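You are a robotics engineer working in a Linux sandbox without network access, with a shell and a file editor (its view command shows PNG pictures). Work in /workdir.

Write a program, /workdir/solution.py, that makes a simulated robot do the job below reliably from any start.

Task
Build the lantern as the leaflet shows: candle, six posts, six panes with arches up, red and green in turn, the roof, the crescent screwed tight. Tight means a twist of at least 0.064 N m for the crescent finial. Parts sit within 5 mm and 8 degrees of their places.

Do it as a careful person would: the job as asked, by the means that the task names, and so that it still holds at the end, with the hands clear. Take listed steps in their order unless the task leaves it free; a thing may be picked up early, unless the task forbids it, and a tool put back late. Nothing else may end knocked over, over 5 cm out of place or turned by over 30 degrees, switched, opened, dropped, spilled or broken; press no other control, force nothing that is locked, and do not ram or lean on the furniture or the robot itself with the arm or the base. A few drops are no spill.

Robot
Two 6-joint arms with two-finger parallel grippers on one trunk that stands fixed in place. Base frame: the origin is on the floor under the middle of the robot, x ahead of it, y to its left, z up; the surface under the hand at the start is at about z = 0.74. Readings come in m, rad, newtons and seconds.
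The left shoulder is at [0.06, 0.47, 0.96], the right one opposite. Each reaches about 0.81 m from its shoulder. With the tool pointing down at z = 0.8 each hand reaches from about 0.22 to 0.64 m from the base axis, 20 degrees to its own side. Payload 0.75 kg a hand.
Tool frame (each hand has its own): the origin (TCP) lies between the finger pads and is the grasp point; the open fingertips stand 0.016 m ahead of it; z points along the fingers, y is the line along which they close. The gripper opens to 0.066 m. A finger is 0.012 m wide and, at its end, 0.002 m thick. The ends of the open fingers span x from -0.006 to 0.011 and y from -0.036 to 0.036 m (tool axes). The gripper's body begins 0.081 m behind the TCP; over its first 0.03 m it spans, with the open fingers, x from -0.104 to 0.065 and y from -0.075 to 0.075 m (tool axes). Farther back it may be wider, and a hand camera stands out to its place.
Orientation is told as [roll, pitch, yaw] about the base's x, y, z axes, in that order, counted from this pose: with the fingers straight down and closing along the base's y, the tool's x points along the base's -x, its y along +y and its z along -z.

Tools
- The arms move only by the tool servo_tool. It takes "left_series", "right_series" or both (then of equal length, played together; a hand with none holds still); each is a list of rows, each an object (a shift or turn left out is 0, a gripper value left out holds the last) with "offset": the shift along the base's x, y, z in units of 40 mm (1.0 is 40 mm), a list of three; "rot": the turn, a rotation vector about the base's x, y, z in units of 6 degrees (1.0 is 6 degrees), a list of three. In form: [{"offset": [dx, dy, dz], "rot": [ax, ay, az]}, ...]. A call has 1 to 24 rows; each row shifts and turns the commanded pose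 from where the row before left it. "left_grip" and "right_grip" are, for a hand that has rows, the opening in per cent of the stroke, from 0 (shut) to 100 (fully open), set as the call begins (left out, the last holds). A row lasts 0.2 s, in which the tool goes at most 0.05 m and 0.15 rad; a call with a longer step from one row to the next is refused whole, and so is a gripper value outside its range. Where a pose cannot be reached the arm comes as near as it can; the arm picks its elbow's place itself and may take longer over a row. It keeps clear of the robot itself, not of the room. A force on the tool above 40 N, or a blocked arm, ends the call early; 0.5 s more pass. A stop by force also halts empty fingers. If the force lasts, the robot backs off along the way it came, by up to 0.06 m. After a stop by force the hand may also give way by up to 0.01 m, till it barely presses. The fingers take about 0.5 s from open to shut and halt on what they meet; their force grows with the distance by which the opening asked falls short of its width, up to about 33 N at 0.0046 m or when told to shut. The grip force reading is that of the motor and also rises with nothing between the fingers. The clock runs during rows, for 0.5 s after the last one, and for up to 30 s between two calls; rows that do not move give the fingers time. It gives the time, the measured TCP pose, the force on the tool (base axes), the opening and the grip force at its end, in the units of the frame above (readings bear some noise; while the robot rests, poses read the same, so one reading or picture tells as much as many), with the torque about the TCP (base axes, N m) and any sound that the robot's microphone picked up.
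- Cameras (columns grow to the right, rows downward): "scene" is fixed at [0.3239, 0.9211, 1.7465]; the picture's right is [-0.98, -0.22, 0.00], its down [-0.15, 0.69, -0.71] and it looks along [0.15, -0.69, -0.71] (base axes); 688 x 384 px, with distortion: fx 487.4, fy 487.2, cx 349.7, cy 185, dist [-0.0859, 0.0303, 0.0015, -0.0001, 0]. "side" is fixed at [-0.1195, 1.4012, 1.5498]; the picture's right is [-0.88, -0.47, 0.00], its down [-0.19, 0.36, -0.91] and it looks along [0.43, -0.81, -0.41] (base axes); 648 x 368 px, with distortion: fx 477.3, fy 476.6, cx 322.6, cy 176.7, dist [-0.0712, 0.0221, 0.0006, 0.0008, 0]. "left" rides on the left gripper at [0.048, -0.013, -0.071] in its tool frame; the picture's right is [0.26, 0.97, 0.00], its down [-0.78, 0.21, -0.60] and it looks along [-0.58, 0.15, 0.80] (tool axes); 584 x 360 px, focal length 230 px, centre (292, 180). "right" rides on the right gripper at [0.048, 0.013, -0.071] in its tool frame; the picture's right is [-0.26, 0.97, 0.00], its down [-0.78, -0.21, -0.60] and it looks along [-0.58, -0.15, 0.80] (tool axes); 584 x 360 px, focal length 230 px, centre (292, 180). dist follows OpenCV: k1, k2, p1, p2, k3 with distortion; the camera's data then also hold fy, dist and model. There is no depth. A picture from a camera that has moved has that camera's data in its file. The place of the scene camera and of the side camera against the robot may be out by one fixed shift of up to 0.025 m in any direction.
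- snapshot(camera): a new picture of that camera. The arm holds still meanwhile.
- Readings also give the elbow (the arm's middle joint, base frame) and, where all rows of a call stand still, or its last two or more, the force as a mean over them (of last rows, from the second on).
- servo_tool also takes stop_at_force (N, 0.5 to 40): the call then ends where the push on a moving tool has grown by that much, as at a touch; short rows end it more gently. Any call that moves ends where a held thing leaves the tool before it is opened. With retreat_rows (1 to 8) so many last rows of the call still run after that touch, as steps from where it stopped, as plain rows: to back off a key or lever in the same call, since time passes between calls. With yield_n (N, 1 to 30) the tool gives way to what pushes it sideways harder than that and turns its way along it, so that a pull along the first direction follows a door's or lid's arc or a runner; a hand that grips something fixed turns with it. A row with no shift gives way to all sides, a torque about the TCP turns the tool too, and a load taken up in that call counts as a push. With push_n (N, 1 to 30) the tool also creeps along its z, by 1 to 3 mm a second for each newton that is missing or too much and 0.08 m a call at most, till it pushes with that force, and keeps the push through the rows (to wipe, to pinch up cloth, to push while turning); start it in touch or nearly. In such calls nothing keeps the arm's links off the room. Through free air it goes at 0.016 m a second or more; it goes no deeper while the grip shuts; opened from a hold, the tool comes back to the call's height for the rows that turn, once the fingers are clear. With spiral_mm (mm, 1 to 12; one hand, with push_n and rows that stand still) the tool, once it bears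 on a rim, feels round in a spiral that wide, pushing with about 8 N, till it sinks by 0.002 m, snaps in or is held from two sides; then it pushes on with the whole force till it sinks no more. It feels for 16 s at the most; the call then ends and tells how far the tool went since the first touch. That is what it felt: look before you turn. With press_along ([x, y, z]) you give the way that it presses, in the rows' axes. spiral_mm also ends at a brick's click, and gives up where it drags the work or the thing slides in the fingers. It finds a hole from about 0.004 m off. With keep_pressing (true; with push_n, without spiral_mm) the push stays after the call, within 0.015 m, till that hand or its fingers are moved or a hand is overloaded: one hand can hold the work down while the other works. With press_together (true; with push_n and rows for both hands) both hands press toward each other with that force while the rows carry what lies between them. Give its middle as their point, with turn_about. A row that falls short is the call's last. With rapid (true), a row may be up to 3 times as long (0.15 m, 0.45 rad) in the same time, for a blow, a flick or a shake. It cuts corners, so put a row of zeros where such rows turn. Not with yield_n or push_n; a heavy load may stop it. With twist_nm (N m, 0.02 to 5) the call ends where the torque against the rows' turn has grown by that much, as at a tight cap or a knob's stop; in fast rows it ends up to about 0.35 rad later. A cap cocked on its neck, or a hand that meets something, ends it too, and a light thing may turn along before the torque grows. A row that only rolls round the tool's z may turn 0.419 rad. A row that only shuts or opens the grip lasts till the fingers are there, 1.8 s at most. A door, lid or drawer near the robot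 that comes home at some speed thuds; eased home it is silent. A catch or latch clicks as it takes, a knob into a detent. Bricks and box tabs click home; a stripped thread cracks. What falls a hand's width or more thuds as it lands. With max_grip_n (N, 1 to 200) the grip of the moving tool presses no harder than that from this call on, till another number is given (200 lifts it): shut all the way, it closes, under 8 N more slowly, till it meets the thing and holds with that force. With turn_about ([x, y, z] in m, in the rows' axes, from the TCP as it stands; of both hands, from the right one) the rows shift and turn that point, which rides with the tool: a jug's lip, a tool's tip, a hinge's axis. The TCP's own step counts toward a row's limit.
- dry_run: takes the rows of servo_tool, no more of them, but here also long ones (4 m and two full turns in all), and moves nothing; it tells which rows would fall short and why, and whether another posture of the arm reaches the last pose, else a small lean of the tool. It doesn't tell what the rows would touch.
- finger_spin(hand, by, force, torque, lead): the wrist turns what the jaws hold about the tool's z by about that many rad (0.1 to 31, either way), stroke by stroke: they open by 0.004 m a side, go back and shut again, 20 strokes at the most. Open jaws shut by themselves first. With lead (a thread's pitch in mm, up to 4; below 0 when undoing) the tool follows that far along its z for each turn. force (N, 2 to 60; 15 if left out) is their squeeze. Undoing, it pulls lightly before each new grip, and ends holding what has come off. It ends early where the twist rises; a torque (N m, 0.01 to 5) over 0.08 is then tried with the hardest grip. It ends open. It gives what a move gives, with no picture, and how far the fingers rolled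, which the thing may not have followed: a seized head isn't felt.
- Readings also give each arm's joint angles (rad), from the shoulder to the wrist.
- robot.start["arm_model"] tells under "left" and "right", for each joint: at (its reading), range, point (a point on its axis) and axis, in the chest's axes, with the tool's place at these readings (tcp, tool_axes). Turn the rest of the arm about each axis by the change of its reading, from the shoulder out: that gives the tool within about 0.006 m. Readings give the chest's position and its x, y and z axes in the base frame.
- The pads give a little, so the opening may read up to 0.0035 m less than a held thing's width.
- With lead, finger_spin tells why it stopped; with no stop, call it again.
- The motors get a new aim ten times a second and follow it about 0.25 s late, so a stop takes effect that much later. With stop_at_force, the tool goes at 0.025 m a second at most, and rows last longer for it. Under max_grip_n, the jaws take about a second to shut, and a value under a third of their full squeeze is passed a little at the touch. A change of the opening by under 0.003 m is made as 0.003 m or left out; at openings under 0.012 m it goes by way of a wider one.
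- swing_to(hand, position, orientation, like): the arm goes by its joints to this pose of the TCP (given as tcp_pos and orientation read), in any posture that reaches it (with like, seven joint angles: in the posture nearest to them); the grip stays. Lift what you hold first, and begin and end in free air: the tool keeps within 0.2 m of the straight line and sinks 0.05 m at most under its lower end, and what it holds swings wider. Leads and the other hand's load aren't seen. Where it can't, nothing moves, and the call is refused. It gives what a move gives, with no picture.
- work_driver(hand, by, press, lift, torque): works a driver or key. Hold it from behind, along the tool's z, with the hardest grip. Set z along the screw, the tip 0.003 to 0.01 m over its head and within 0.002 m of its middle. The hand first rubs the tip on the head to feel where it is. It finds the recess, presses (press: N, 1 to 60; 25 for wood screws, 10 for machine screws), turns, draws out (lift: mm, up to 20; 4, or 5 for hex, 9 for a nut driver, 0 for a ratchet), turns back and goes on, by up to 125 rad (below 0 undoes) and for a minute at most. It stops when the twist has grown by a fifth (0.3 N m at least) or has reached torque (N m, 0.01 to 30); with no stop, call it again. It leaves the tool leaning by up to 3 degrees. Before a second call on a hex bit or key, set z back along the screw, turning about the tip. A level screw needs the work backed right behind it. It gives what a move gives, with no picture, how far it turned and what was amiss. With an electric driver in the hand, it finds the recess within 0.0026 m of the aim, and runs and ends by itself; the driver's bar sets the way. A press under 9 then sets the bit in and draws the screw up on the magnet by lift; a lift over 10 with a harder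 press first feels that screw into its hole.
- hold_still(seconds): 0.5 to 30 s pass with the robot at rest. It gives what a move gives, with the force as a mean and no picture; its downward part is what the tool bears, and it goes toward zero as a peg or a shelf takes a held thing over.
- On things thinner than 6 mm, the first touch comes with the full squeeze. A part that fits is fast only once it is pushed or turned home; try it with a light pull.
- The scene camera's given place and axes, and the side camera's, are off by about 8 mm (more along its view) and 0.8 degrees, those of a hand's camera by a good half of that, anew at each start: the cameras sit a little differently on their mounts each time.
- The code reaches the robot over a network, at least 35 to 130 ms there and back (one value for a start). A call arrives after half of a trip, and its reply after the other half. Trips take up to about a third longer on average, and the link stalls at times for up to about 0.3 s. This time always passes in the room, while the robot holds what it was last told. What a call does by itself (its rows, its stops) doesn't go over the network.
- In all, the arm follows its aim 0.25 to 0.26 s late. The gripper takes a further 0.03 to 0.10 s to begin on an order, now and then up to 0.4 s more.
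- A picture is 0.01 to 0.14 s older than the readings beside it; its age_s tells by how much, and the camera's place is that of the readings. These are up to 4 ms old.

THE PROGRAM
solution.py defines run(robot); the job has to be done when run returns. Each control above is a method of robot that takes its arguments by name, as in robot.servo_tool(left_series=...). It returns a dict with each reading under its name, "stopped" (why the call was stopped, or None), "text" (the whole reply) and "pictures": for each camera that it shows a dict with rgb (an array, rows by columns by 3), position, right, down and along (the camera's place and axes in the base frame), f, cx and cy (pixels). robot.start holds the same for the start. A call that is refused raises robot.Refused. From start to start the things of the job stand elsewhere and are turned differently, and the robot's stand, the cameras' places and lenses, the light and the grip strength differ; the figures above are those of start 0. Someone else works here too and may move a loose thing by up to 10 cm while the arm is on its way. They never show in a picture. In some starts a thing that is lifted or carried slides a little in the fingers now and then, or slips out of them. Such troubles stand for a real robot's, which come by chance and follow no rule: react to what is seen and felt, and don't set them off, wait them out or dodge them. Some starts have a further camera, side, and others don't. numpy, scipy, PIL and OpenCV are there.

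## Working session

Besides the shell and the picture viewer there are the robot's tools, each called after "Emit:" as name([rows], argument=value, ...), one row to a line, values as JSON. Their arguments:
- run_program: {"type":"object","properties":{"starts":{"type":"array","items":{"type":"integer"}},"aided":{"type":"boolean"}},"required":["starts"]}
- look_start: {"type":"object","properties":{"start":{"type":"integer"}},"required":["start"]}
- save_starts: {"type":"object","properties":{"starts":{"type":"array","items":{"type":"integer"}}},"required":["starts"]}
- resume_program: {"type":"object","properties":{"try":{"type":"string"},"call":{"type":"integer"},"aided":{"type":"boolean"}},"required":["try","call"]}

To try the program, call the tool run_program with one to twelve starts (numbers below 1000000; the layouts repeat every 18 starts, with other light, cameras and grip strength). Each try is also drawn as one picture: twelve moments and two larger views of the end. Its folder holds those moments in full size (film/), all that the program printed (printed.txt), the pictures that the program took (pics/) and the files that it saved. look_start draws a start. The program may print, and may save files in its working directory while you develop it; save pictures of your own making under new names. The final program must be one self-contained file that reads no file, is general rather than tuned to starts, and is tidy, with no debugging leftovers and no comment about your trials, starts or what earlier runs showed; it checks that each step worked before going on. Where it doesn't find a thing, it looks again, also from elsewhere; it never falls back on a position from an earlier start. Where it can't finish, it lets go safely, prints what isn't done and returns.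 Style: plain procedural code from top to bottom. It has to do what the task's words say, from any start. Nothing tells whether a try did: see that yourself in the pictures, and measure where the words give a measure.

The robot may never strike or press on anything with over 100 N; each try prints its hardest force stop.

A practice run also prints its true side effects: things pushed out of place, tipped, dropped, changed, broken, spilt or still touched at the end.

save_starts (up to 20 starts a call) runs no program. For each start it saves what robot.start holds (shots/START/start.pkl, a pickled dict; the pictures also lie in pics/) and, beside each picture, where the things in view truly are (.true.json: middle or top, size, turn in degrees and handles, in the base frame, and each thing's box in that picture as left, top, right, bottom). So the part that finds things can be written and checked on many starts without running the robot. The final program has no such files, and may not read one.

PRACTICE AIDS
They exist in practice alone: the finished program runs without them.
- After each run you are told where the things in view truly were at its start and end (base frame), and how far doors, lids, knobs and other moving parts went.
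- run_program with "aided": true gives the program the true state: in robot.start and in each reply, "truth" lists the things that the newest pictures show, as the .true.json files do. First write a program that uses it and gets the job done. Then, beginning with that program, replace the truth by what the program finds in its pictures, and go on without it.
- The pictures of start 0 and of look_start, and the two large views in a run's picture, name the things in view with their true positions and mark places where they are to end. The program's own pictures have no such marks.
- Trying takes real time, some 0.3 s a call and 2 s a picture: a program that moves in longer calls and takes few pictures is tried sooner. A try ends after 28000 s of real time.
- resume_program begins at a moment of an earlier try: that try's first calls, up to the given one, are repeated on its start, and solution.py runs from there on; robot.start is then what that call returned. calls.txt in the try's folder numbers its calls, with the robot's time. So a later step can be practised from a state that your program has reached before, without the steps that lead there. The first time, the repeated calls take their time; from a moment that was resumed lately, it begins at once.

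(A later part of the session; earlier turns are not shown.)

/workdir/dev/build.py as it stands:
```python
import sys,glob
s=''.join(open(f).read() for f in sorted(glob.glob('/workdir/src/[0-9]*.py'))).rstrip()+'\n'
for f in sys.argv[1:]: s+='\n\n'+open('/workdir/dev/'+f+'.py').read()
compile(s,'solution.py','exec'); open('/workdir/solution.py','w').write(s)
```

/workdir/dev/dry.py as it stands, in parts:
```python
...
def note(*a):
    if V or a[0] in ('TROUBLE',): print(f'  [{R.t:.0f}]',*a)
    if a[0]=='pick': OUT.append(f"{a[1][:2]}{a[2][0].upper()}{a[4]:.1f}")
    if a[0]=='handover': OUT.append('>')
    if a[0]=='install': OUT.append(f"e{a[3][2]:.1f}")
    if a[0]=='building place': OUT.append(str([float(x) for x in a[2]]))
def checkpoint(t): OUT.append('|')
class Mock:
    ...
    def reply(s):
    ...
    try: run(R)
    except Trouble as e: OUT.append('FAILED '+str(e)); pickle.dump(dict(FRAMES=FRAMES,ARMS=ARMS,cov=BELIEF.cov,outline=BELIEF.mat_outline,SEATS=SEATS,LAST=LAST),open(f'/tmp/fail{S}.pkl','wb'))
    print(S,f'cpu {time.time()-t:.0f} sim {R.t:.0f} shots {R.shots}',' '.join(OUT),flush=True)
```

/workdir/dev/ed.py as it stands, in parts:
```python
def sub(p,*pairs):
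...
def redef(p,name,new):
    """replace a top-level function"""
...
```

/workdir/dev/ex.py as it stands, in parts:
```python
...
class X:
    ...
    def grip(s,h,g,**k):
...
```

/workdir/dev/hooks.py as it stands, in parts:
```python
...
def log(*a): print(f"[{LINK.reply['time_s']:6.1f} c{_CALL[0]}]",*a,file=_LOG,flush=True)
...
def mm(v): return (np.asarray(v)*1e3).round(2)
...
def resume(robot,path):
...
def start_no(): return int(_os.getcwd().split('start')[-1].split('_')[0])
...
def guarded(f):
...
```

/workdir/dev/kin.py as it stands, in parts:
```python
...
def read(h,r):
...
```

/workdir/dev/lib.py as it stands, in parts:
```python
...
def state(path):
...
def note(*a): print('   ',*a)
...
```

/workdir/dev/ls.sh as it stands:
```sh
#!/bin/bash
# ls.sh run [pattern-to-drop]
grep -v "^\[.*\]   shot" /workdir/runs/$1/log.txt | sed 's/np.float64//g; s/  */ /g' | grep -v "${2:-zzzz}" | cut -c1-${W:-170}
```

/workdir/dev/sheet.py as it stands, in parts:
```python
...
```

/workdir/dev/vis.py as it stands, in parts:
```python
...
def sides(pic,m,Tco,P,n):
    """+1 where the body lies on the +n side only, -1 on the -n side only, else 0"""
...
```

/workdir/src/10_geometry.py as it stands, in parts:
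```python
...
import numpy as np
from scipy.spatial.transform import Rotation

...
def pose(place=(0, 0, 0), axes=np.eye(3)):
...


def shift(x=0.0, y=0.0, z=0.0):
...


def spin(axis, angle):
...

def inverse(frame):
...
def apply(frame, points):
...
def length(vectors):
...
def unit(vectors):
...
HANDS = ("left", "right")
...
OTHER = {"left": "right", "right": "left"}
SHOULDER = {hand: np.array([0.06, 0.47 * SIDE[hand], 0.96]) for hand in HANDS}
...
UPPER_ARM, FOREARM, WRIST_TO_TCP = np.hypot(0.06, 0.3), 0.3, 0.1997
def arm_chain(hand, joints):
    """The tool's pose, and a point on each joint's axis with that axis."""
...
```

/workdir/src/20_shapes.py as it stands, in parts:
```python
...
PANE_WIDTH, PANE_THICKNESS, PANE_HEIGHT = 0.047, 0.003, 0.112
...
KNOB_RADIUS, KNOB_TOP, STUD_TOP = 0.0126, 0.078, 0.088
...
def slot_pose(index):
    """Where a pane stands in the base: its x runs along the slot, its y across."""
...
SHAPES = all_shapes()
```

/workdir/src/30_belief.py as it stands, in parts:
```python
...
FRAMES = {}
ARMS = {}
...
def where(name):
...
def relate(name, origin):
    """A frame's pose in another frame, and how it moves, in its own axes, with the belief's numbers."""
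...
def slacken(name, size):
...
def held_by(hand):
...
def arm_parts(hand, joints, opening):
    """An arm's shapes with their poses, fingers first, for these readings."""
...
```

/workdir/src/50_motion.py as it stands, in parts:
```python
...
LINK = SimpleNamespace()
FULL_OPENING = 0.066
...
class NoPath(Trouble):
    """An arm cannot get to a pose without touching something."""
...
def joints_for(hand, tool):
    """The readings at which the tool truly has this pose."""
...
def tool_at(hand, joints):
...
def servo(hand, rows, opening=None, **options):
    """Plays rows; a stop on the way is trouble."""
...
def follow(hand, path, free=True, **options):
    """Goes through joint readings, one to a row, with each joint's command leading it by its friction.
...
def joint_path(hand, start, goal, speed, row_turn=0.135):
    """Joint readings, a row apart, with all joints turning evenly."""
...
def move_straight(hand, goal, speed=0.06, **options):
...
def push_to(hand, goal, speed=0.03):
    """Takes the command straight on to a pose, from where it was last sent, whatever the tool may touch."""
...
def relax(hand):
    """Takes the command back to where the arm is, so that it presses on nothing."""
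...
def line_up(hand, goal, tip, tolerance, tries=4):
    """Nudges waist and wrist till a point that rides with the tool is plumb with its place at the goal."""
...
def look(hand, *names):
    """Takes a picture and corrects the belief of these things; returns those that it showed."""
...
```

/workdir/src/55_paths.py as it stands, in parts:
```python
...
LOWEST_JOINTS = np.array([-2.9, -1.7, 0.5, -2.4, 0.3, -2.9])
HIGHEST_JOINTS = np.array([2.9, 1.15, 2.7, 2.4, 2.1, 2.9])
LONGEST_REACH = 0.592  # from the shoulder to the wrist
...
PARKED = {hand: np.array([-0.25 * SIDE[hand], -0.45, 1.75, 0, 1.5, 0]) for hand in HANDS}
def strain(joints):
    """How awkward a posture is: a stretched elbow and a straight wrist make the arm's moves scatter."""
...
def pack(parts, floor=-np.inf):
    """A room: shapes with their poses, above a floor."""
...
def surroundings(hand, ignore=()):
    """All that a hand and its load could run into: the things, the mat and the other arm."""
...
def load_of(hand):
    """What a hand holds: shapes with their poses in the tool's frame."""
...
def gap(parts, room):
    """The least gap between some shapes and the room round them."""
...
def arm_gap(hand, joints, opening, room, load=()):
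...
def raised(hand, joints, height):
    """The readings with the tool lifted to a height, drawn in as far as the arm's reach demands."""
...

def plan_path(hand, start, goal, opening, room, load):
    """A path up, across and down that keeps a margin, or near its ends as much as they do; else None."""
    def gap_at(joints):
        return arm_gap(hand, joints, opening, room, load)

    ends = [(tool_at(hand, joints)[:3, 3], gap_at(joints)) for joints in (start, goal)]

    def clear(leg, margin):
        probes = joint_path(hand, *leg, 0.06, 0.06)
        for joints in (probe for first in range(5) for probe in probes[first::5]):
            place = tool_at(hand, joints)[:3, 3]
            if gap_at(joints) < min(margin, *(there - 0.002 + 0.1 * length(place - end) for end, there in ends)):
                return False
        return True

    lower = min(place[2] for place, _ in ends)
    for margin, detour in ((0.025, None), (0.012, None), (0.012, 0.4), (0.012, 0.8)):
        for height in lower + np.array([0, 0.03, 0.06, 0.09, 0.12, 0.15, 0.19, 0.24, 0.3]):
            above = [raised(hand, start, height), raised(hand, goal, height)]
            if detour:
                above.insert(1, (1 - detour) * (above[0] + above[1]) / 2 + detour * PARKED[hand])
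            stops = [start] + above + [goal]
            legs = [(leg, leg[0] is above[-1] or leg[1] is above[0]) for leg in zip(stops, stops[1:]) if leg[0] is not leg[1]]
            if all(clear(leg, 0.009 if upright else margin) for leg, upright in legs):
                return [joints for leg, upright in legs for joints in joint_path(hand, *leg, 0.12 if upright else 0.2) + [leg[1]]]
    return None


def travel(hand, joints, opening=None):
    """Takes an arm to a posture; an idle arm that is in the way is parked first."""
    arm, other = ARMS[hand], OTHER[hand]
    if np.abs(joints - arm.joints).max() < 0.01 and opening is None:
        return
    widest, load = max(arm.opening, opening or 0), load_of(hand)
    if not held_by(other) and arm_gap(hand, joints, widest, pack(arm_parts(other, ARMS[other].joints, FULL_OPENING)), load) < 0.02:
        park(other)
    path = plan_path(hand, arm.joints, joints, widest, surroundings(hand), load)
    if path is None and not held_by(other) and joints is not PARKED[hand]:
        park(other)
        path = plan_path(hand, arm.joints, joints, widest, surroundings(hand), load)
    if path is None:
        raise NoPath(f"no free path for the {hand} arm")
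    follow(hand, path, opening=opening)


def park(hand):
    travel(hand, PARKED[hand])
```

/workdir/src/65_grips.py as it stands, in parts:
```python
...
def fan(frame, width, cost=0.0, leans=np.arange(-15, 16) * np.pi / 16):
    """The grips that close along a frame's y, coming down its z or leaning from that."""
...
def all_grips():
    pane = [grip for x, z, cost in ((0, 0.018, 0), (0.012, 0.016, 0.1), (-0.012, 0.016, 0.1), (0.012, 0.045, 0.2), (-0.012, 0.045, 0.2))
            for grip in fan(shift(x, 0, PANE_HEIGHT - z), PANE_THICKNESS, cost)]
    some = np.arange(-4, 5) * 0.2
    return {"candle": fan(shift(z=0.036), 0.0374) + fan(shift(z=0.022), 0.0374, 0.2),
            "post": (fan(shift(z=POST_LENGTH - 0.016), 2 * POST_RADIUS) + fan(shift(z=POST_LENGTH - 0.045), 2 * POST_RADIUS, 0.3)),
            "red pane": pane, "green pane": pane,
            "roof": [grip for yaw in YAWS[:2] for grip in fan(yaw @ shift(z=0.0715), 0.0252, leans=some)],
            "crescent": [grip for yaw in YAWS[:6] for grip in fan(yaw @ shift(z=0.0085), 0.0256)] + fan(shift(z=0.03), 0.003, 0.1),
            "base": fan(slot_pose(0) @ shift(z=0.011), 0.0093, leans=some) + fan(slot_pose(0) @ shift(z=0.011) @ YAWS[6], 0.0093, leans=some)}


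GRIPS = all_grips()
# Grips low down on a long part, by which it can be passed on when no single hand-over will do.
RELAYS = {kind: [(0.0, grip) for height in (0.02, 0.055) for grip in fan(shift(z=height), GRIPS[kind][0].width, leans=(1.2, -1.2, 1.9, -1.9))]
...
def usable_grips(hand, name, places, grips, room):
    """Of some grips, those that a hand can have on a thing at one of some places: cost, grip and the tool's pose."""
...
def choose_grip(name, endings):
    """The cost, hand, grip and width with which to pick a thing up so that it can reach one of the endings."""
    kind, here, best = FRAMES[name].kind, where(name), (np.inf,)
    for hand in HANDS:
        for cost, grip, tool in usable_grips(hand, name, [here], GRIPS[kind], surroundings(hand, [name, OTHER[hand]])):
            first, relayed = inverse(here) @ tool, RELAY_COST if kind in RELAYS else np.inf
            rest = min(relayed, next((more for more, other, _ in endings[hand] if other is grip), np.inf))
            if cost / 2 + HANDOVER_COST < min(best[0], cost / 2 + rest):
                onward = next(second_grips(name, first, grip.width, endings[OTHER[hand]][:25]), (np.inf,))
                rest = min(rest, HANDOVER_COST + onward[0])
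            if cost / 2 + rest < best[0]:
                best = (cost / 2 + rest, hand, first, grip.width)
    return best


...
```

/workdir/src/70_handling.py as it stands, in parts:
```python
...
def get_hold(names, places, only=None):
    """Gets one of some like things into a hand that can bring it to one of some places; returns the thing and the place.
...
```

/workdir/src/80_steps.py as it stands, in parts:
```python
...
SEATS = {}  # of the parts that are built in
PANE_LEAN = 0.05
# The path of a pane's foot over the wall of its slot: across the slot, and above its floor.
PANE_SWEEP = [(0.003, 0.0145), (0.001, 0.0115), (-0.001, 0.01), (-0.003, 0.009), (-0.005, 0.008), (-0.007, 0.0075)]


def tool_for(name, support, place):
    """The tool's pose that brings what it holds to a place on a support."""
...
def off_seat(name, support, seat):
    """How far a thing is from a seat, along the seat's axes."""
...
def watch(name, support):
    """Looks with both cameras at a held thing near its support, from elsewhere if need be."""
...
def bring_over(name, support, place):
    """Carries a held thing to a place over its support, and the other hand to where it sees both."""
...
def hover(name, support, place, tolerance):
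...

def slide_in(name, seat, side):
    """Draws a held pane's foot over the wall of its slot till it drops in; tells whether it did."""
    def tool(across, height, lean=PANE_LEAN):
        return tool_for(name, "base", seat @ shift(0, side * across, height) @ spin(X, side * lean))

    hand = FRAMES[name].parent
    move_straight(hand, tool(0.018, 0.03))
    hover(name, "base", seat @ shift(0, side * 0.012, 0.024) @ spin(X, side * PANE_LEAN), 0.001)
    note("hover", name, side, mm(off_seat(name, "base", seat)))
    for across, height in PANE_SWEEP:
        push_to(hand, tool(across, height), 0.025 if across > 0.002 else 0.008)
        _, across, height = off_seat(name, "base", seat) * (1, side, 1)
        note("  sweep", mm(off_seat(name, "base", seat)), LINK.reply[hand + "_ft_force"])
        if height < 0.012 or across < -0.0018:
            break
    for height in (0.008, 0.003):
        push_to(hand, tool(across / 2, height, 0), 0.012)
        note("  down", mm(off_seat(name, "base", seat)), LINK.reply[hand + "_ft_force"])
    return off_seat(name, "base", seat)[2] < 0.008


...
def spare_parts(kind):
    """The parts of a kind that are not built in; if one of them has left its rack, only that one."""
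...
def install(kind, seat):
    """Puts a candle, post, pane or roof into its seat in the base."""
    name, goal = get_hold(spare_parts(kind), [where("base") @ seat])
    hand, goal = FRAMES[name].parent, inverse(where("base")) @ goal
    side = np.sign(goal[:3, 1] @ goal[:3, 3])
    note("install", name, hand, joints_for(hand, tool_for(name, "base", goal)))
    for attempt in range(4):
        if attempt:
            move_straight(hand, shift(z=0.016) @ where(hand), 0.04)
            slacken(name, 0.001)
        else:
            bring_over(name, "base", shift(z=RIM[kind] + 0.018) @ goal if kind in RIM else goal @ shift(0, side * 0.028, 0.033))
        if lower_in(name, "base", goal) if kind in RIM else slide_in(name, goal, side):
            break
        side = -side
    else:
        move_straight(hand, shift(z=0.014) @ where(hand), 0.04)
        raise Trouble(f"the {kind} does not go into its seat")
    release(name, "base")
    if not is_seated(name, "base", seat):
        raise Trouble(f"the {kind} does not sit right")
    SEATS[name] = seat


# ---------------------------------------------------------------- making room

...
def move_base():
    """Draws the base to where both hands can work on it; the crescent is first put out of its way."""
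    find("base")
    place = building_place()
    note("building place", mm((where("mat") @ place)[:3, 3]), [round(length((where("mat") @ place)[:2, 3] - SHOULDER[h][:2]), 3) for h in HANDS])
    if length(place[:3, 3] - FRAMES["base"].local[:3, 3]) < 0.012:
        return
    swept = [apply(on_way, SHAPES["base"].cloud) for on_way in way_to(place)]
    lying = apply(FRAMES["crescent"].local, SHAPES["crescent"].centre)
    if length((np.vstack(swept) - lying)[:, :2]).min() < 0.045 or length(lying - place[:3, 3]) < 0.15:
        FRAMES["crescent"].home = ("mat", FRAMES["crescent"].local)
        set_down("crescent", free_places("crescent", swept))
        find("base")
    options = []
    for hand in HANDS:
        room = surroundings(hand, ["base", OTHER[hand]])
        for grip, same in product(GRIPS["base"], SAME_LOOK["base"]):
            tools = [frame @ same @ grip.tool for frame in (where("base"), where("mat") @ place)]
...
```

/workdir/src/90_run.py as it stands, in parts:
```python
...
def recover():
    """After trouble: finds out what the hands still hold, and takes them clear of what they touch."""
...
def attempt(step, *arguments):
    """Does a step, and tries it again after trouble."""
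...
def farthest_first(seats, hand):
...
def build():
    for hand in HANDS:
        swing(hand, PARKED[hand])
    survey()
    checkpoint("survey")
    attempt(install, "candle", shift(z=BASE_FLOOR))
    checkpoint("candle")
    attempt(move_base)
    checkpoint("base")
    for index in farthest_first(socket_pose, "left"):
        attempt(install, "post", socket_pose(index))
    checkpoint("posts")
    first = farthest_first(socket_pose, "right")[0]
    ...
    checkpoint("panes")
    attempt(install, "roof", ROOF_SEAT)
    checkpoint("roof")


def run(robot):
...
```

```bash
cd /workdir; cat > dev/t27.py <<'E'
exec(open('/workdir/dev/lib.py').read())
np.set_printoptions(precision=1)
for run in sys.argv[1:]:
  for h in HANDS:
    A=np.array([[float(x) for x in l.split()[2:22]] for l in open(f'runs/{run}/servo.txt') if l.split()[1]==h])
    q,aim,sag=A[:,1:7],A[:,7:13],A[:,13:19]; dq=np.diff(q,axis=0); da=np.diff(aim,axis=0); lag=(aim-q)[1:]; q1=q[1:]; n=A[1:,0]
    P=np.array([arm_chain(h,x)[1] for x in q1]); T=np.array([arm_chain(h,x)[0][:3,3] for x in q1])
    r=lambda p:length((p-SHOULDER[h])[:,:2])*np.sign((p-SHOULDER[h])[:,0]+.1)
    rw,re=r(P[:,4]),np.array([.306*np.sin(x[1]+.197) for x in q1]); rt=r(T)
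    for j in (0,1,2,4):
        out=[]
        for sg in (1,-1):
            m=(sg*dq[:,j]>.003)&(np.abs(dq).max(1)<.25)&(np.abs(lag[:,j])<.07)
            F=np.c_[np.ones(m.sum()),rw[m]-.5,re[m]-.25,(rt-rw)[m]]; y=lag[m,j]; w=np.ones(len(y))
            for _ in range(8): c=np.linalg.lstsq(F*w[:,None],y*w,rcond=None)[0]; e=y-F@c; w=1/np.sqrt(1+(e/(2*np.median(abs(e))))**2)
            out.append(f'{sg:+d} n{m.sum():3d} {c*1e3} mad {np.median(abs(y-np.median(y)))*1480:.1f}->{np.median(abs(e))*1480:.1f}')
        print(run[4:],h[0],j,' | '.join(out))
E
python3 dev/t27.py 025_start2 025_start7
```

```text
start2 l 0 +1 n 79 [  4.9  26.6 -25.   25.2] mad 3.3->2.9 | -1 n 83 [ -2.   22.9 -35.5   3.9] mad 2.7->3.1
start2 l 1 +1 n121 [ -6.4 -26.6   6.   -7.1] mad 4.0->3.7 | -1 n 71 [-49.4 -15.9 -90.7 -16.5] mad 6.1->2.9
start2 l 2 +1 n123 [  4.3 -16.6  33.8 -13.1] mad 4.3->4.5 | -1 n 91 [-11.2 -69.1  80.9 -41.1] mad 4.9->4.2
start2 l 4 +1 n 81 [  -0.3  105.9 -139.8   47.7] mad 4.9->4.0 | -1 n190 [ -4.9  22.4 -39.   42.2] mad 5.3->4.7
start2 r 0 +1 n 31 [  2.7  40.4 -43.2  -8.5] mad 2.8->1.4 | -1 n 19 [   8.4 -207.7  196.4  -45.1] mad 1.6->1.9
start2 r 1 +1 n 32 [ -9.2 -52.4  33.2   8.2] mad 3.5->3.0 | -1 n 30 [ -44.4  -97.1   40.1 -118.9] mad 8.2->5.0
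start2 r 2 +1 n 39 [  30.  -300.   464.4  -78.1] mad 7.7->6.4 | -1 n 36 [ -4.2  94.7 -88.7 -33.8] mad 6.7->6.2
start2 r 4 +1 n 28 [   7.7  -62.2   72.  -108.9] mad 4.7->3.1 | -1 n 57 [  -0.8 -131.5  140.7  -40.2] mad 5.8->4.5
start7 l 0 +1 n 29 [   4.6 -126.6  119.8   17.7] mad 7.7->5.5 | -1 n 30 [ -17.4  301.6 -333.4  133.8] mad 3.6->2.4
start7 l 1 +1 n 60 [   3.7   97.9 -146.3   24. ] mad 5.8->5.7 | -1 n 30 [ -44.5  175.6 -333.3  -36.4] mad 6.9->3.9
start7 l 2 +1 n 61 [ -13.9 -261.8  278.3  -99.2] mad 7.3->6.2 | -1 n 39 [ -26.4 -157.8  180.3  -82.3] mad 6.4->5.4
start7 l 4 +1 n 45 [25.7 31.3 22.1 87.1] mad 11.2->9.1 | -1 n 88 [ 18.9  66.  -45.8  97.7] mad 9.0->6.9
start7 r 0 +1 n 23 [  3.6  -2.7   4.9 -26.8] mad 3.0->2.9 | -1 n 14 [   3.1 -121.   126.7  -12.1] mad 2.0->1.8
start7 r 1 +1 n 28 [   2.5   21.3  -55.5 -100.4] mad 4.4->3.4 | -1 n 17 [-43.2 -80.2 -13.3  -8. ] mad 5.0->3.7
start7 r 2 +1 n 22 [  1.8 -10.   37.6  44.7] mad 4.4->3.6 | -1 n 26 [-14.2 -71.   32.7 -25.2] mad 4.0->2.9
start7 r 4 +1 n 24 [   6.7  -14.7   45.5 -118. ] mad 5.5->4.8 | -1 n 42 [ -4.9 -19.3  15.2 -25. ] mad 5.2->5.2
```

```bash
cd /workdir; grep CHECKPOINT runs/025_start7/log.txt; cat > dev/e12.py <<'E'
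def trial(name,seat,side,lean,a):
    hand=FRAMES[name].parent; out=[]
    def tool(across,height,lean,a=a): return tool_for(name,'base',seat@shift(0,side*across,height)@spin(X,side*lean)@shift(0,side*.0015)@spin(Y,a))
    def edge(): return apply(inverse(seat)@relate(name,'base')[0],Y*-side*.0015)*(1,side,1)
    def rec(t=''): e=mm(edge()); out.append(f'{t}({e[0]:.1f},{e[1]:.1f},{e[2]:.1f})')
    move_straight(hand,tool(.014,.036,lean)); move_straight(hand,tool(.0105,.027,lean)); watch(name,'base')
    line_up(hand,tool(.0105,.027,lean),FRAMES[name].local[:3,3],.001,2); rec('H')
    lead=np.zeros(3)
    for across,height in ((.008,.022),(.005,.017),(.001,.0115)):
        if edge()[2]>.0205 or across>.001 or 1: lead=tool_at(hand,ARMS[hand].sent)[:3,3]-where(hand)[:3,3]
        lead=lead*(0,0,1)
        push_to(hand,pose(lead)@tool(across,height,lean),.02); rec()
    for across,height,l in ((-.005,.010,lean),(-.004,.009,lean/2),(-.003,.008,0),(-.003,.007,-.04)):
        push_to(hand,pose(lead)@tool(across,height,l),.012 if l==lean else .04); rec('d' if l==lean else 'u')
        if edge()[2]<.0105: break
    push_to(hand,pose(lead)@tool(-.0015,.003,0,0),.02); rec('v'); ok=edge()[2]<.0075
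    slacken(name,.0005); look(OTHER[hand],'base',name); rec('seen')
    log('TRIAL','OK' if ok else 'no',hand[0],side,lean,a,*out)
    relax(hand); move_straight(hand,shift(z=.03-edge()[2])@where(hand),.04); slacken(name,.001); look(OTHER[hand],'base',name)
def run(robot):
    s=start_no(); resume(robot,f'/workdir/runs/025_start{s}/cp_posts.pkl')
    first=farthest_first(socket_pose,'right')[0]
    for step in (1,-2,2):
        seat=slot_pose(first+step)
        name,goal=get_hold(spare_parts('red pane'),[where('base')@seat]); hand=FRAMES[name].parent; goal=inverse(where('base'))@goal
        out=np.sign(goal[:3,1]@goal[:3,3]); log('SLOT',step,hand,joints_for(hand,tool_for(name,'base',goal)),'outside',out)
        bring_over(name,'base',goal@shift(0,out*.028,.036))
        for lean,a in ((.25,0),(.25,.03),(.14,0),(.14,.03)):
            for side in (out,-out):
                q=joints_for(hand,tool_for(name,'base',goal@shift(0,side*.014,.036)@spin(X,side*lean)))
                if q[2]<.8: log('skip',side,lean,q); continue
                try: trial(name,goal,side,lean,a)
                except Trouble as e: log('TROUBLE',e); relax(hand); move_straight(hand,shift(z=.02)@where(hand)); recover()
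run=guarded(run)
E
python3 dev/build.py hooks e12
```

```text
[  52.0 c28] CHECKPOINT survey call 28
[ 101.8 c58] CHECKPOINT candle call 58
[ 259.9 c149] CHECKPOINT base call 149
[ 484.9 c312] CHECKPOINT posts call 312
```

Emit:
resume_program(try="025_start2", call=295)

```text
start 2: the program ran to its end; ended at 565 s after 136 calls; force stops 0; side effects: lantern pane0 is still touched; picture: runs/026_start2/film.png
truly, at the start (base frame, m): lantern base middle [0.546, 0.086, 0.768], turned -87.0 degrees; battery candle middle [0.328, 0.202, 0.785], turned 64.0 degrees; brass post middle [0.311, 0.401, 0.817], turned -92.0 degrees; red pane middle [0.326, -0.087, 0.816], turned -92.0 degrees; brass post middle [0.309, 0.341, 0.817], turned -92.0 degrees; green pane middle [0.401, -0.09, 0.816], turned -92.0 degrees; brass post middle [0.306, 0.281, 0.817], turned -92.0 degrees; red pane middle [0.476, -0.093, 0.816], turned -92.0 degrees; brass post middle [0.371, 0.399, 0.817], turned -92.0 degrees; green pane middle [0.323, -0.172, 0.816], turned -92.0 degrees; brass post middle [0.369, 0.339, 0.817], turned -92.0 degrees; red pane middle [0.397, -0.175, 0.816], turned -92.0 degrees; brass post middle [0.366, 0.279, 0.817], turned -92.0 degrees; green pane middle [0.472, -0.178, 0.816], turned -92.0 degrees; lantern roof middle [0.505, 0.394, 0.796], turned 70.0 degrees; crescent finial middle [0.577, -0.133, 0.761], turned -154.0 degrees
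truly, at the end (base frame, m): lantern base middle [0.352, 0.062, 0.768], turned -69.0 degrees; battery candle middle [0.35, 0.065, 0.8], turned 10.0 degrees; brass post middle [0.328, 0.125, 0.821], turned -129.0 degrees; red pane middle [0.308, 0.098, 0.852], turned 52.0 degrees; brass post middle [0.395, 0.115, 0.821], turned -98.0 degrees; green pane middle [0.4, -0.091, 0.816], turned -92.0 degrees; brass post middle [0.419, 0.051, 0.821], turned -96.0 degrees; red pane middle [0.475, -0.093, 0.816], turned -92.0 degrees; brass post middle [0.285, 0.072, 0.821], turned -158.0 degrees; green pane middle [0.322, -0.173, 0.816], turned -92.0 degrees; brass post middle [0.31, 0.009, 0.821], turned -169.0 degrees; red pane middle [0.397, -0.176, 0.816], turned -92.0 degrees; brass post middle [0.377, -0.001, 0.821], turned -127.0 degrees; green pane middle [0.472, -0.178, 0.816], turned -92.0 degrees; lantern roof middle [0.503, 0.393, 0.796], turned 70.0 degrees; crescent finial middle [0.574, -0.134, 0.761], turned -154.0 degrees
FAILED <run_path>.NoPath: no free path for the left arm
```

```bash
cd /workdir; W=260 dev/ls.sh 026_start2 "endings\|gripped\|^ \|at grip"
```

```text
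[ 415.7 c298] pick pane 3 left lean 0.39 [ 5.83 0. 100.24] [-1.04 0.78 1.08 -0.28 0.95 -2.48]
[ 431.4 c307] SLOT 1 left [-1.12 0.55 1.5 0.3 1.31 0.99] outside -1.0
[ 458.0 c323] TRIAL OK l -1.0 0.25 0 H(-0.3,9.7,25.4) (0.3,8.5,21.6) (1.0,5.2,17.8) (0.4,-0.3,13.4) d(0.2,-3.6,9.9) v(0.1,-1.8,2.0) seen(0.5,-1.5,2.2)
[ 471.8 c337] TRIAL OK l 1.0 0.25 0 H(0.2,11.1,25.6) (0.2,8.4,22.1) (0.1,6.3,19.6) (-0.2,3.2,14.1) d(-0.1,-2.7,11.8) u(0.3,-2.8,9.5) v(0.3,-1.4,2.8) seen(0.6,-1.4,3.0)
[ 485.7 c351] TRIAL OK l -1.0 0.25 0.03 H(0.5,11.1,27.4) (0.5,8.5,21.5) (0.4,5.5,16.8) (0.4,1.0,14.0) d(0.3,-3.4,10.4) v(0.1,-1.6,3.6) seen(0.7,-1.5,3.9)
[ 501.2 c367] TRIAL OK l 1.0 0.25 0.03 H(-0.4,9.5,26.6) (1.1,8.7,22.2) (-0.2,4.6,17.0) (-2.7,4.0,14.3) d(-1.7,-0.4,13.0) u(-0.5,-2.5,9.4) v(-0.5,-1.7,2.2) seen(0.3,-1.7,2.4)
[ 514.8 c382] TRIAL OK l -1.0 0.14 0 H(-0.3,10.0,26.8) (0.1,7.7,21.9) (1.1,3.2,16.5) (1.1,-0.5,13.7) d(0.4,-2.2,10.8) u(-0.2,-2.2,8.3) v(-0.4,-2.1,3.5) seen(0.1,-1.9,3.6)
[ 528.5 c397] TRIAL OK l 1.0 0.14 0 H(-0.2,11.2,28.6) (-1.0,8.7,20.6) (-1.1,3.7,15.9) (-0.7,2.3,14.1) d(-0.7,-3.6,13.3) u(-0.9,-3.6,10.5) u(-1.1,-2.9,9.5) v(-1.4,-2.1,4.0) seen(-1.1,-2.1,4.0)
[ 541.4 c411] TRIAL OK l -1.0 0.14 0.03 H(0.3,10.1,26.4) (-0.6,7.2,21.9) (0.6,4.1,16.8) (0.3,0.3,14.4) d(0.2,-3.6,9.7) v(-0.0,-2.3,2.7) seen(0.6,-2.1,2.8)
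[ 555.1 c426] TRIAL OK l 1.0 0.14 0.03 H(-0.3,10.2,29.1) (-0.4,7.3,21.4) (-0.1,4.9,17.0) (-3.2,4.8,14.4) d(-1.9,-2.2,13.4) u(-1.8,-3.4,9.5) v(-1.3,-1.3,2.3) seen(0.2,-1.5,2.3)
[ 557.8 c429] SLOT -2 left [-0.73 0.79 1.06 -0.51 1.3 -1.5 ] outside -1.0
[ 564.5 c431] Traceback (most recent call last):
<run_path>.NoPath: no free path for the left arm
```

```bash
cd /workdir; cat > dev/why.py <<'E'
exec(open('/workdir/dev/lib.py').read())
def who(hand,joints,opening,load):
    parts=arm_parts(hand,joints,opening); parts=list(zip(('fingers','palm','forearm'),parts))+[('load',(s,parts[0][1]@l)) for s,l in load]
    room=surroundings(hand); inv={id(v):k for k,v in SHAPES.items()}
    g=[(gap([p],pack([o])),a,inv.get(id(o[0]),'fingers')) for a,p in parts for o in room.parts]+[(apply(p[1],p[0].vertices)[:,2].min()-room.floor,a,'floor') for a,p in parts]
    b=min(g); return f'{b[0]*1e3:.0f}:{b[1]}/{b[2]}'
if __name__=='__main__':
  for f in sys.argv[1:]:
    s=state(f); hand,q=s['LAST']['travel'][:2]; A=ARMS[hand]; L=load_of(hand); print(f,hand,A.joints,q,tool_at(hand,A.joints)[:3,3],tool_at(hand,q)[:3,3])
    for j in (A.joints,q):
        z=tool_at(hand,j)[2,3]; print([who(hand,raised(hand,j,z+d),A.opening,L) for d in (0,.01,.03,.06,.09,.12,.16)])
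    for d in (0,.1,.2):
        a,b=(raised(hand,j,min(tool_at(hand,k)[2,3] for k in (A.joints,q))+d) for j in (A.joints,q)); print(d,[who(hand,a+p*(b-a),A.opening,L) for p in np.linspace(0,1,7)])
E
python3 dev/why.py /tmp/fail3.pkl /tmp/fail4.pkl
```

```text
/tmp/fail3.pkl left [-1.0777  0.4422  1.4499  0.      1.2494 -0.0131] [-0.25 -0.45  1.75  0.    1.5   0.  ] [0.2812 0.0584 0.911 ] [0.3308 0.4009 1.1483]
['16:fingers/post', '17:palm/fingers', '12:palm/palm', '-1:palm/palm', '-1:palm/palm', '-1:palm/palm', '12:palm/palm']
['30:fingers/base', '30:fingers/base', '30:fingers/base', '30:fingers/base', '30:fingers/base', '30:fingers/base', '30:fingers/base']
0 ['16:fingers/post', '11:palm/red pane', '30:fingers/base', '30:fingers/base', '30:fingers/base', '30:fingers/base', '30:fingers/base']
0.1 ['-1:palm/palm', '26:palm/palm', '30:fingers/base', '30:fingers/base', '30:fingers/base', '30:fingers/base', '30:fingers/base']
0.2 ['30:fingers/base', '30:fingers/base', '30:fingers/base', '30:fingers/base', '30:fingers/base', '30:fingers/base', '30:fingers/base']
/tmp/fail4.pkl left [-0.25 -0.45  1.75 -0.    1.5   0.  ] [-0.25 -0.45  1.75  0.    1.5   0.  ] [0.3308 0.4009 1.1483] [0.3308 0.4009 1.1483]
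['30:fingers/base', '30:fingers/base', '30:fingers/base', '30:fingers/base', '30:fingers/base', '30:fingers/base', '30:fingers/base']
['30:fingers/base', '30:fingers/base', '30:fingers/base', '30:fingers/base', '30:fingers/base', '30:fingers/base', '30:fingers/base']
0 ['30:fingers/base', '30:fingers/base', '30:fingers/base', '30:fingers/base', '30:fingers/base', '30:fingers/base', '30:fingers/base']
0.1 ['30:fingers/base', '30:fingers/base', '30:fingers/base', '30:fingers/base', '30:fingers/base', '30:fingers/base', '30:fingers/base']
0.2 ['30:fingers/base', '30:fingers/base', '30:fingers/base', '30:fingers/base', '30:fingers/base', '30:fingers/base', '30:fingers/base']
```

```bash
cd /workdir; python3 - <<'E'
exec(open('/workdir/dev/ed.py').read())
redef('55','raised','''
def ways_out(hand, joints):
    """Postures by which an arm may get away from one: above it, behind it, toward the shoulder and to the sides."""
    tool = tool_at(hand, joints)
    inward = unit((SHOULDER[hand] - tool[:3, 3]) * (1, 1, 0))
    steps = [Z * height for height in (0.03, 0.06, 0.1, 0.14, 0.19, 0.25)] + [-tool[:3, 2] * back for back in (0.05, 0.1, 0.16)]
    steps += [way * far + Z * height for way in (inward, np.cross(Z, inward), np.cross(inward, Z))
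              for far, height in ((0.06, 0.01), (0.12, 0.06), (0.15, 0.2))]
    for step in steps:
        wrist = tool[:3, 3] + step - WRIST_TO_TCP * tool[:3, 2] - SHOULDER[hand]
        excess = max(0, length(wrist[:2]) - np.sqrt(max(0.04, LONGEST_REACH ** 2 - wrist[2] ** 2)))
        yield np.clip(joints_for(hand, pose(step - unit(wrist * (1, 1, 0)) * excess) @ tool), LOWEST_JOINTS, HIGHEST_JOINTS)
''')
redef('55','plan_path','''
def plan_path(hand, goal, opening):
    """The shortest path by some postures that keeps a margin, or near its ends as much as they do; else None."""
    room, load, start = surroundings(hand), load_of(hand), ARMS[hand].joints
    ends = [(tool_at(hand, joints)[:3, 3], arm_gap(hand, joints, opening, room, load)) for joints in (start, goal)]

    def is_free(joints, margin):
        place = tool_at(hand, joints)[:3, 3]
        return arm_gap(hand, joints, opening, room, load) >= min(margin, *(there - 0.002 + 0.12 * length(place - end) for end, there in ends))

    @lru_cache(maxsize=None)
    def is_clear(first, second, margin):
        probes = joint_path(hand, stops[first], stops[second], 0.06, 0.06)[::-1]
        return all(is_free(probe, margin) for skip in range(5) for probe in probes[skip::5])

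    stops = np.array([start, goal, PARKED[hand], *ways_out(hand, start), *ways_out(hand, goal)])
    places = np.array([tool_at(hand, joints)[:3, 3] for joints in stops])
    for margin in (0.028, 0.018, 0.009):
        costs = 0.04 + length(places - places[:, None]) + 0.1 * np.abs(stops - stops[:, None]).max(-1)
        costs[:, [not is_free(joints, margin) for joints in stops]] = 0
        while (before := dijkstra(costs, indices=0, return_predecessors=True)[1])[1] >= 0:
            legs = [(before[1], 1)]
            while legs[0][0]:
                legs.insert(0, (before[legs[0][0]], legs[0][0]))
            blocked = next((leg for leg in legs if not is_clear(*leg, margin)), None)
            if blocked is None:
                speeds = [0.2 if length(places[first] - places[second]) > 0.12 else 0.12 for first, second in legs]
                return [joints for (first, second), speed in zip(legs, speeds)
                        for joints in joint_path(hand, stops[first], stops[second], speed) + [stops[second]]]
            costs[blocked] = 0
    return None
''')
redef('55','travel','''
def travel(hand, joints, opening=None):
    """Takes an arm to a posture; an idle arm that is in the way is parked first."""
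    arm, other = ARMS[hand], OTHER[hand]
    if np.abs(joints - arm.joints).max() < 0.01 and opening is None:
        return
    widest = max(arm.opening, opening or 0)
    can_yield = not held_by(other) and joints is not PARKED[hand]
    if can_yield and arm_gap(hand, joints, widest, pack(arm_parts(other, ARMS[other].joints, FULL_OPENING)), load_of(hand)) < 0.025:
        park(other)
    path = plan_path(hand, joints, widest)
    if path is None and can_yield:
        park(other)
        path = plan_path(hand, joints, widest)
    if path is None:
        raise NoPath(f"no free path for the {hand} arm")
    follow(hand, path, opening=opening)
''')
sub('10',"from scipy.spatial","from scipy.sparse.csgraph import dijkstra\nfrom scipy.spatial")
redef('80','slide_in','''
def on_edge(seat, side, across, height, lean=PANE_LEAN):
    """A pane's pose with the leading edge of its foot so far before a slot's middle and above its floor."""
    return seat @ shift(0, side * across, height) @ spin(X, side * lean) @ shift(0, side * PANE_THICKNESS / 2)


def slide_in(name, seat, side):
    """Draws the edge of a leaning pane over a slot till it catches, and stands it up; tells whether it went in."""
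    hand = FRAMES[name].parent
    move_straight(hand, tool_for(name, "base", on_edge(seat, side, 0.014, 0.036)))
    hover(name, "base", on_edge(seat, side, 0.0105, 0.027), 0.001)
    note("hover", name, side, mm(off_seat(name, "base", seat)))
    for across, height in PANE_DESCENT:
        lead = shift(z=tool_at(hand, ARMS[hand].sent)[2, 3] - where(hand)[2, 3])
        push_to(hand, lead @ tool_for(name, "base", on_edge(seat, side, across, height)), 0.02)
        note("  sweep", mm(off_seat(name, "base", seat)), LINK.reply[hand + "_ft_force"])
    for across, height, lean in PANE_CATCH:
        if off_seat(name, "base", seat)[2] > 0.0108 or lean == 0:
            push_to(hand, lead @ tool_for(name, "base", on_edge(seat, side, across, height, lean)), 0.012 if lean == PANE_LEAN else 0.03)
            note("  down", mm(off_seat(name, "base", seat)), LINK.reply[hand + "_ft_force"])
    return off_seat(name, "base", seat)[2] < 0.008
''')
sub('80','''PANE_LEAN = 0.05
# The path of a pane's foot over the wall of its slot: across the slot, and above its floor.
PANE_SWEEP = [(0.003, 0.0145), (0.001, 0.0115), (-0.001, 0.01), (-0.003, 0.009), (-0.005, 0.008), (-0.007, 0.0075)]
''','''PANE_LEAN = 0.2
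# Where a pane's leading edge is sent: across the slot, above its floor, and then also the pane's lean.
PANE_DESCENT = [(0.008, 0.022), (0.005, 0.017), (0.001, 0.0115)]
PANE_CATCH = [(-0.005, 0.01, PANE_LEAN), (-0.004, 0.009, PANE_LEAN / 2), (-0.003, 0.008, 0.01), (-0.003, 0.007, -0.04), (-0.0015, 0.003, 0)]
''','''    side = np.sign(goal[:3, 1] @ goal[:3, 3])
''','''    outside = np.sign(goal[:3, 1] @ goal[:3, 3])
    side = min((outside, -outside), key=lambda side: 0.4 * (side != outside)
               + strain(joints_for(hand, tool_for(name, "base", on_edge(goal, side, 0.014, 0.036)))))
''',"goal @ shift(0, side * 0.028, 0.033))","on_edge(goal, side, 0.032, 0.04))","        side = -side\n","")
E
cat > /tmp/a.py <<'E'
exec(open('/workdir/dev/why.py').read().split("if __name__")[0])
for S in (10,15):
    s=state(f'/tmp/fail{S}.pkl'); names,places=s['LAST']['get_hold']; n='crescent'; print(where(n),[p[:3,3] for p in places[::6]])
    for h in HANDS:
        for P in (places,[where(n)]): print(h,[(round(c,2),[g is x for x in GRIPS[n]].index(True)) for c,g,_ in usable_grips(h,n,P,GRIPS[n],surroundings(h,[n,OTHER[h]]))[:10]])
E
python3 /tmp/a.py | sed 's/np.float64//g'
```

```text
[[-0.0175  0.9998  0.      0.32  ]
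 [-0.9998 -0.0175  0.      0.035 ]
 [ 0.      0.      1.      0.752 ]
 [ 0.      0.      0.      1.    ]] [array([ 0.297, -0.285,  0.752]), array([ 0.318, -0.285,  0.752]), array([ 0.339, -0.285,  0.752])]
left []
left []
right []
right []
[[-0.809   0.1719  0.5621  0.331 ]
 [ 0.5878  0.2365  0.7737 -0.119 ]
 [ 0.      0.9563 -0.2924  0.7693]
 [ 0.      0.      0.      1.    ]] [array([ 0.3241, -0.3895,  0.7689]), array([ 0.4711, -0.3895,  0.7689]), array([ 0.4291, -0.3895,  0.7689])]
left []
left []
right [((0.05), 119), ((0.05), 98), ((0.07), 117), ((0.12), 120), ((0.17), 116), ((0.18), 97), ((0.3), 96), ((0.3), 115), ((0.45), 95), ((0.47), 114)]
right [((0.58), 101)]
```

```bash
cd /workdir; python3 - <<'E'
exec(open('/workdir/dev/ed.py').read())
sub('65','''fan(yaw @ shift(z=0.0085), 0.0256)] + fan(shift(z=0.03), 0.003, 0.1),''','''fan(yaw @ shift(z=0.0102), 0.0256)] + fan(shift(z=0.034), 0.003, 0.1),''',
'''# Grips low down''','''SCREW_GRIPS = [grip for grip in GRIPS["crescent"] if grip.tool[2, 2] < -0.999 and grip.width > 0.02]
# Grips low down''')
sub('80','''< 0.045 or length(lying - place[:3, 3]) < 0.15:''','''< 0.034:''')
sub('90','''    checkpoint("roof")
''','''    checkpoint("roof")
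    attempt(screw_on)
''')
sub('80','''# ---------------------------------------------------------------- making room''','''def screw_on():
    name, goal = get_hold(["crescent"], [where("roof") @ shift(z=STUD_TOP - 0.01)], {hand: SCREW_GRIPS for hand in HANDS})
    hand, goal = FRAMES[name].parent, inverse(where("roof")) @ goal
    note("install", name, hand, joints_for(hand, tool_for(name, "roof", goal)))
    checkpoint("crescent")
    bring_over(name, "roof", shift(z=0.024) @ goal)
    checkpoint("over")


# ---------------------------------------------------------------- making room''')
sub('90','''    for hand in HANDS:
        park(hand)
''','''    if 0:
        park(hand)
''')
sub('dev/dry.py',"OUT.append(str([float(x) for x in a[2]]))","OUT.append(str([float(x) for x in a[2]]+[round(float(length(a[1][:2]/1e3-apply(where('crescent'),Z*.028)[:2])),2)]))")
E
cat > dev/dryall.sh <<'E'
cd /workdir; A=${1:-"0 1 2 3 4 8 9 10 12"}; B=${2:-"17 11 5 6 7 13 14 15 16"}
(timeout 570 python3 dev/dry.py $A > /tmp/d1.txt 2>&1 &  timeout 570 python3 dev/dry.py $B > /tmp/d2.txt 2>&1; wait); cat /tmp/d1.txt /tmp/d2.txt | uniq -f2 | sed 's/poL[^|]*|/../; s/ shots [0-9]* | ca[^|]*|//; s/paR//g' | cut -c1-300
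E
bash dev/dryall.sh
```

```text
0 cpu 74 sim 747 [0.545, 0.66, 0.12] crR0.1 | .. 1.0 > e1.1 1.0 > e1.6 1.0 > e1.3 0.6 e1.1 0.0 > > > e1.4 0.6 e1.1 | roL0.4 e1.4 | crR0.1 > e0.8 | |
  [584] TROUBLE screw_on no grip on the crescent is within reach
1 cpu 59 sim 588 [0.504, 0.645, 0.24] | .. paL0.4 e1.8 1.0 > e1.5 0.6 e1.2 1.0 > e1.4 0.6 e1.2 1.0 > e1.6 | roL0.2 e1.4 | FAILED no grip on the crescent is within reach
  [530] TROUBLE screw_on no grip on the crescent is within reach
2 cpu 55 sim 530 [0.502, 0.598, 0.3] | .. paL0.4 e1.6 1.0 > e1.8 0.4 e1.1 0.4 e1.3 0.2 e1.1 0.2 e1.1 | roL0.2 e1.4 | FAILED no grip on the crescent is within reach
3 cpu 61 sim 595 [0.524, 0.569, 0.18] | .. 1.0 > e1.7 0.4 e1.1 0.2 e1.3 0.4 e1.1 0.2 e1.3 0.0 e1.3 | roL0.2 e1.3 | crR0.1 > e1.0 | |
4 cpu 61 sim 622 [0.506, 0.62, 0.14] | .. 1.0 > e1.4 1.0 > e1.8 0.6 e0.9 0.4 e1.2 0.2 e0.9 0.4 e1.2 | roL0.2 e1.4 | crR0.1 > e1.1 | |
  [558] TROUBLE screw_on no grip on the crescent is within reach
8 cpu 60 sim 559 [0.534, 0.597, 0.33] | .. 1.0 > e1.3 1.0 > e1.7 0.6 e1.2 0.4 e1.3 0.2 e1.1 0.2 e1.1 | roL0.2 e1.2 | FAILED no grip on the crescent is within reach
9 cpu 58 sim 581 [0.505, 0.582, 0.16] | .. 1.0 > e1.8 0.6 e1.1 0.2 e1.2 0.4 e1.1 0.2 e1.2 0.0 e1.2 | roL0.2 e1.4 | crR0.1 > e1.1 | |
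  [557] TROUBLE screw_on no grip on the crescent is within reach
10 cpu 64 sim 558 [0.5, 0.587, 0.02] crR0.4 | .. paL0.6 e1.7 1.0 > e1.8 0.6 e1.2 0.2 e1.2 0.0 e1.1 0.2 e1.2 | roL0.2 e1.4 | FAILED no grip on the crescent is within reach
12 cpu 60 sim 634 [0.52, 0.613, 0.19] | .. 1.0 > e1.4 1.0 > e1.7 0.6 e1.0 0.4 e1.2 0.4 e1.0 0.4 e1.2 | roL0.2 e1.3 | crR0.3 > e1.0 | |
  [598] TROUBLE screw_on no grip on the crescent is within reach
17 cpu 64 sim 599 [0.554, 0.642, 0.16] | .. 1.0 > e1.0 1.0 > e1.5 1.0 > e1.2 0.4 e1.0 0.2 e0.7 0.4 e1.1 | roL0.4 e1.3 | FAILED no grip on the crescent is within reach
  [654] TROUBLE screw_on no grip on the crescent is within reach
11 cpu 60 sim 655 [0.502, 0.702, 0.13] | .. 1.0 > e1.4 1.0 > e1.8 1.0 > e1.5 1.0 > e1.0 1.0 > e1.6 1.0 > e1.8 | roL0.2 e1.4 | FAILED no grip on the crescent is within reach
5 cpu 73 sim 695 [0.504, 0.636, 0.12] crR0.1 | .. 1.0 > e1.5 1.0 > e1.8 1.0 > e1.6 0.4 e1.1 0.4 e0.8 0.4 e1.1 | roL0.2 e1.4 | crR0.1 > e1.1 | |
  [580] TROUBLE screw_on no grip on the crescent is within reach
6 cpu 61 sim 581 [0.513, 0.634, 0.3] | .. 1.0 > e1.6 1.0 > e1.8 0.6 e1.1 0.6 e1.1 0.4 e1.1 0.4 e1.1 | roL0.2 e1.3 | FAILED no grip on the crescent is within reach
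7 cpu 66 sim 608 [0.523, 0.558, 0.13] crR0.1 | .. 1.0 > e1.7 0.4 e1.1 0.2 e1.3 0.4 e1.2 0.2 e1.4 0.0 e1.3 | roL0.2 e1.3 | crR0.1 > e1.0 | |
13 cpu 64 sim 636 [0.522, 0.624, 0.15] | .. 1.0 > e1.3 1.0 > e1.7 1.0 > e1.4 0.4 e1.2 0.0 e0.9 0.4 e1.2 | roL0.2 e1.3 | crR0.1 > e1.0 | |
  [635] TROUBLE screw_on no grip on the crescent is within reach
14 cpu 68 sim 636 [0.508, 0.639, 0.09] crR0.0 | .. 1.0 > e1.4 1.0 > e1.8 1.0 > e1.5 0.4 e1.0 0.2 e0.7 0.4 e1.1 | roL0.2 e1.4 | FAILED no grip on the crescent is within reach
  [530] TROUBLE screw_on no grip on the crescent is within reach
15 cpu 53 sim 533 [0.529, 0.602, 0.14] | .. 0.6 e1.0 1.0 > e1.7 0.6 e1.0 0.4 e1.3 0.2 e1.0 0.4 e1.3 | roL0.2 e1.2 | FAILED no grip on the crescent is within reach
  [544] TROUBLE screw_on no grip on the crescent is within reach
16 cpu 59 sim 545 [0.518, 0.563, 0.3] | .. 0.4 e1.1 1.0 > e1.8 0.4 e1.2 0.2 e1.3 0.0 e1.3 0.2 e1.3 | roL0.2 e1.3 | FAILED no grip on the crescent is within reach
```

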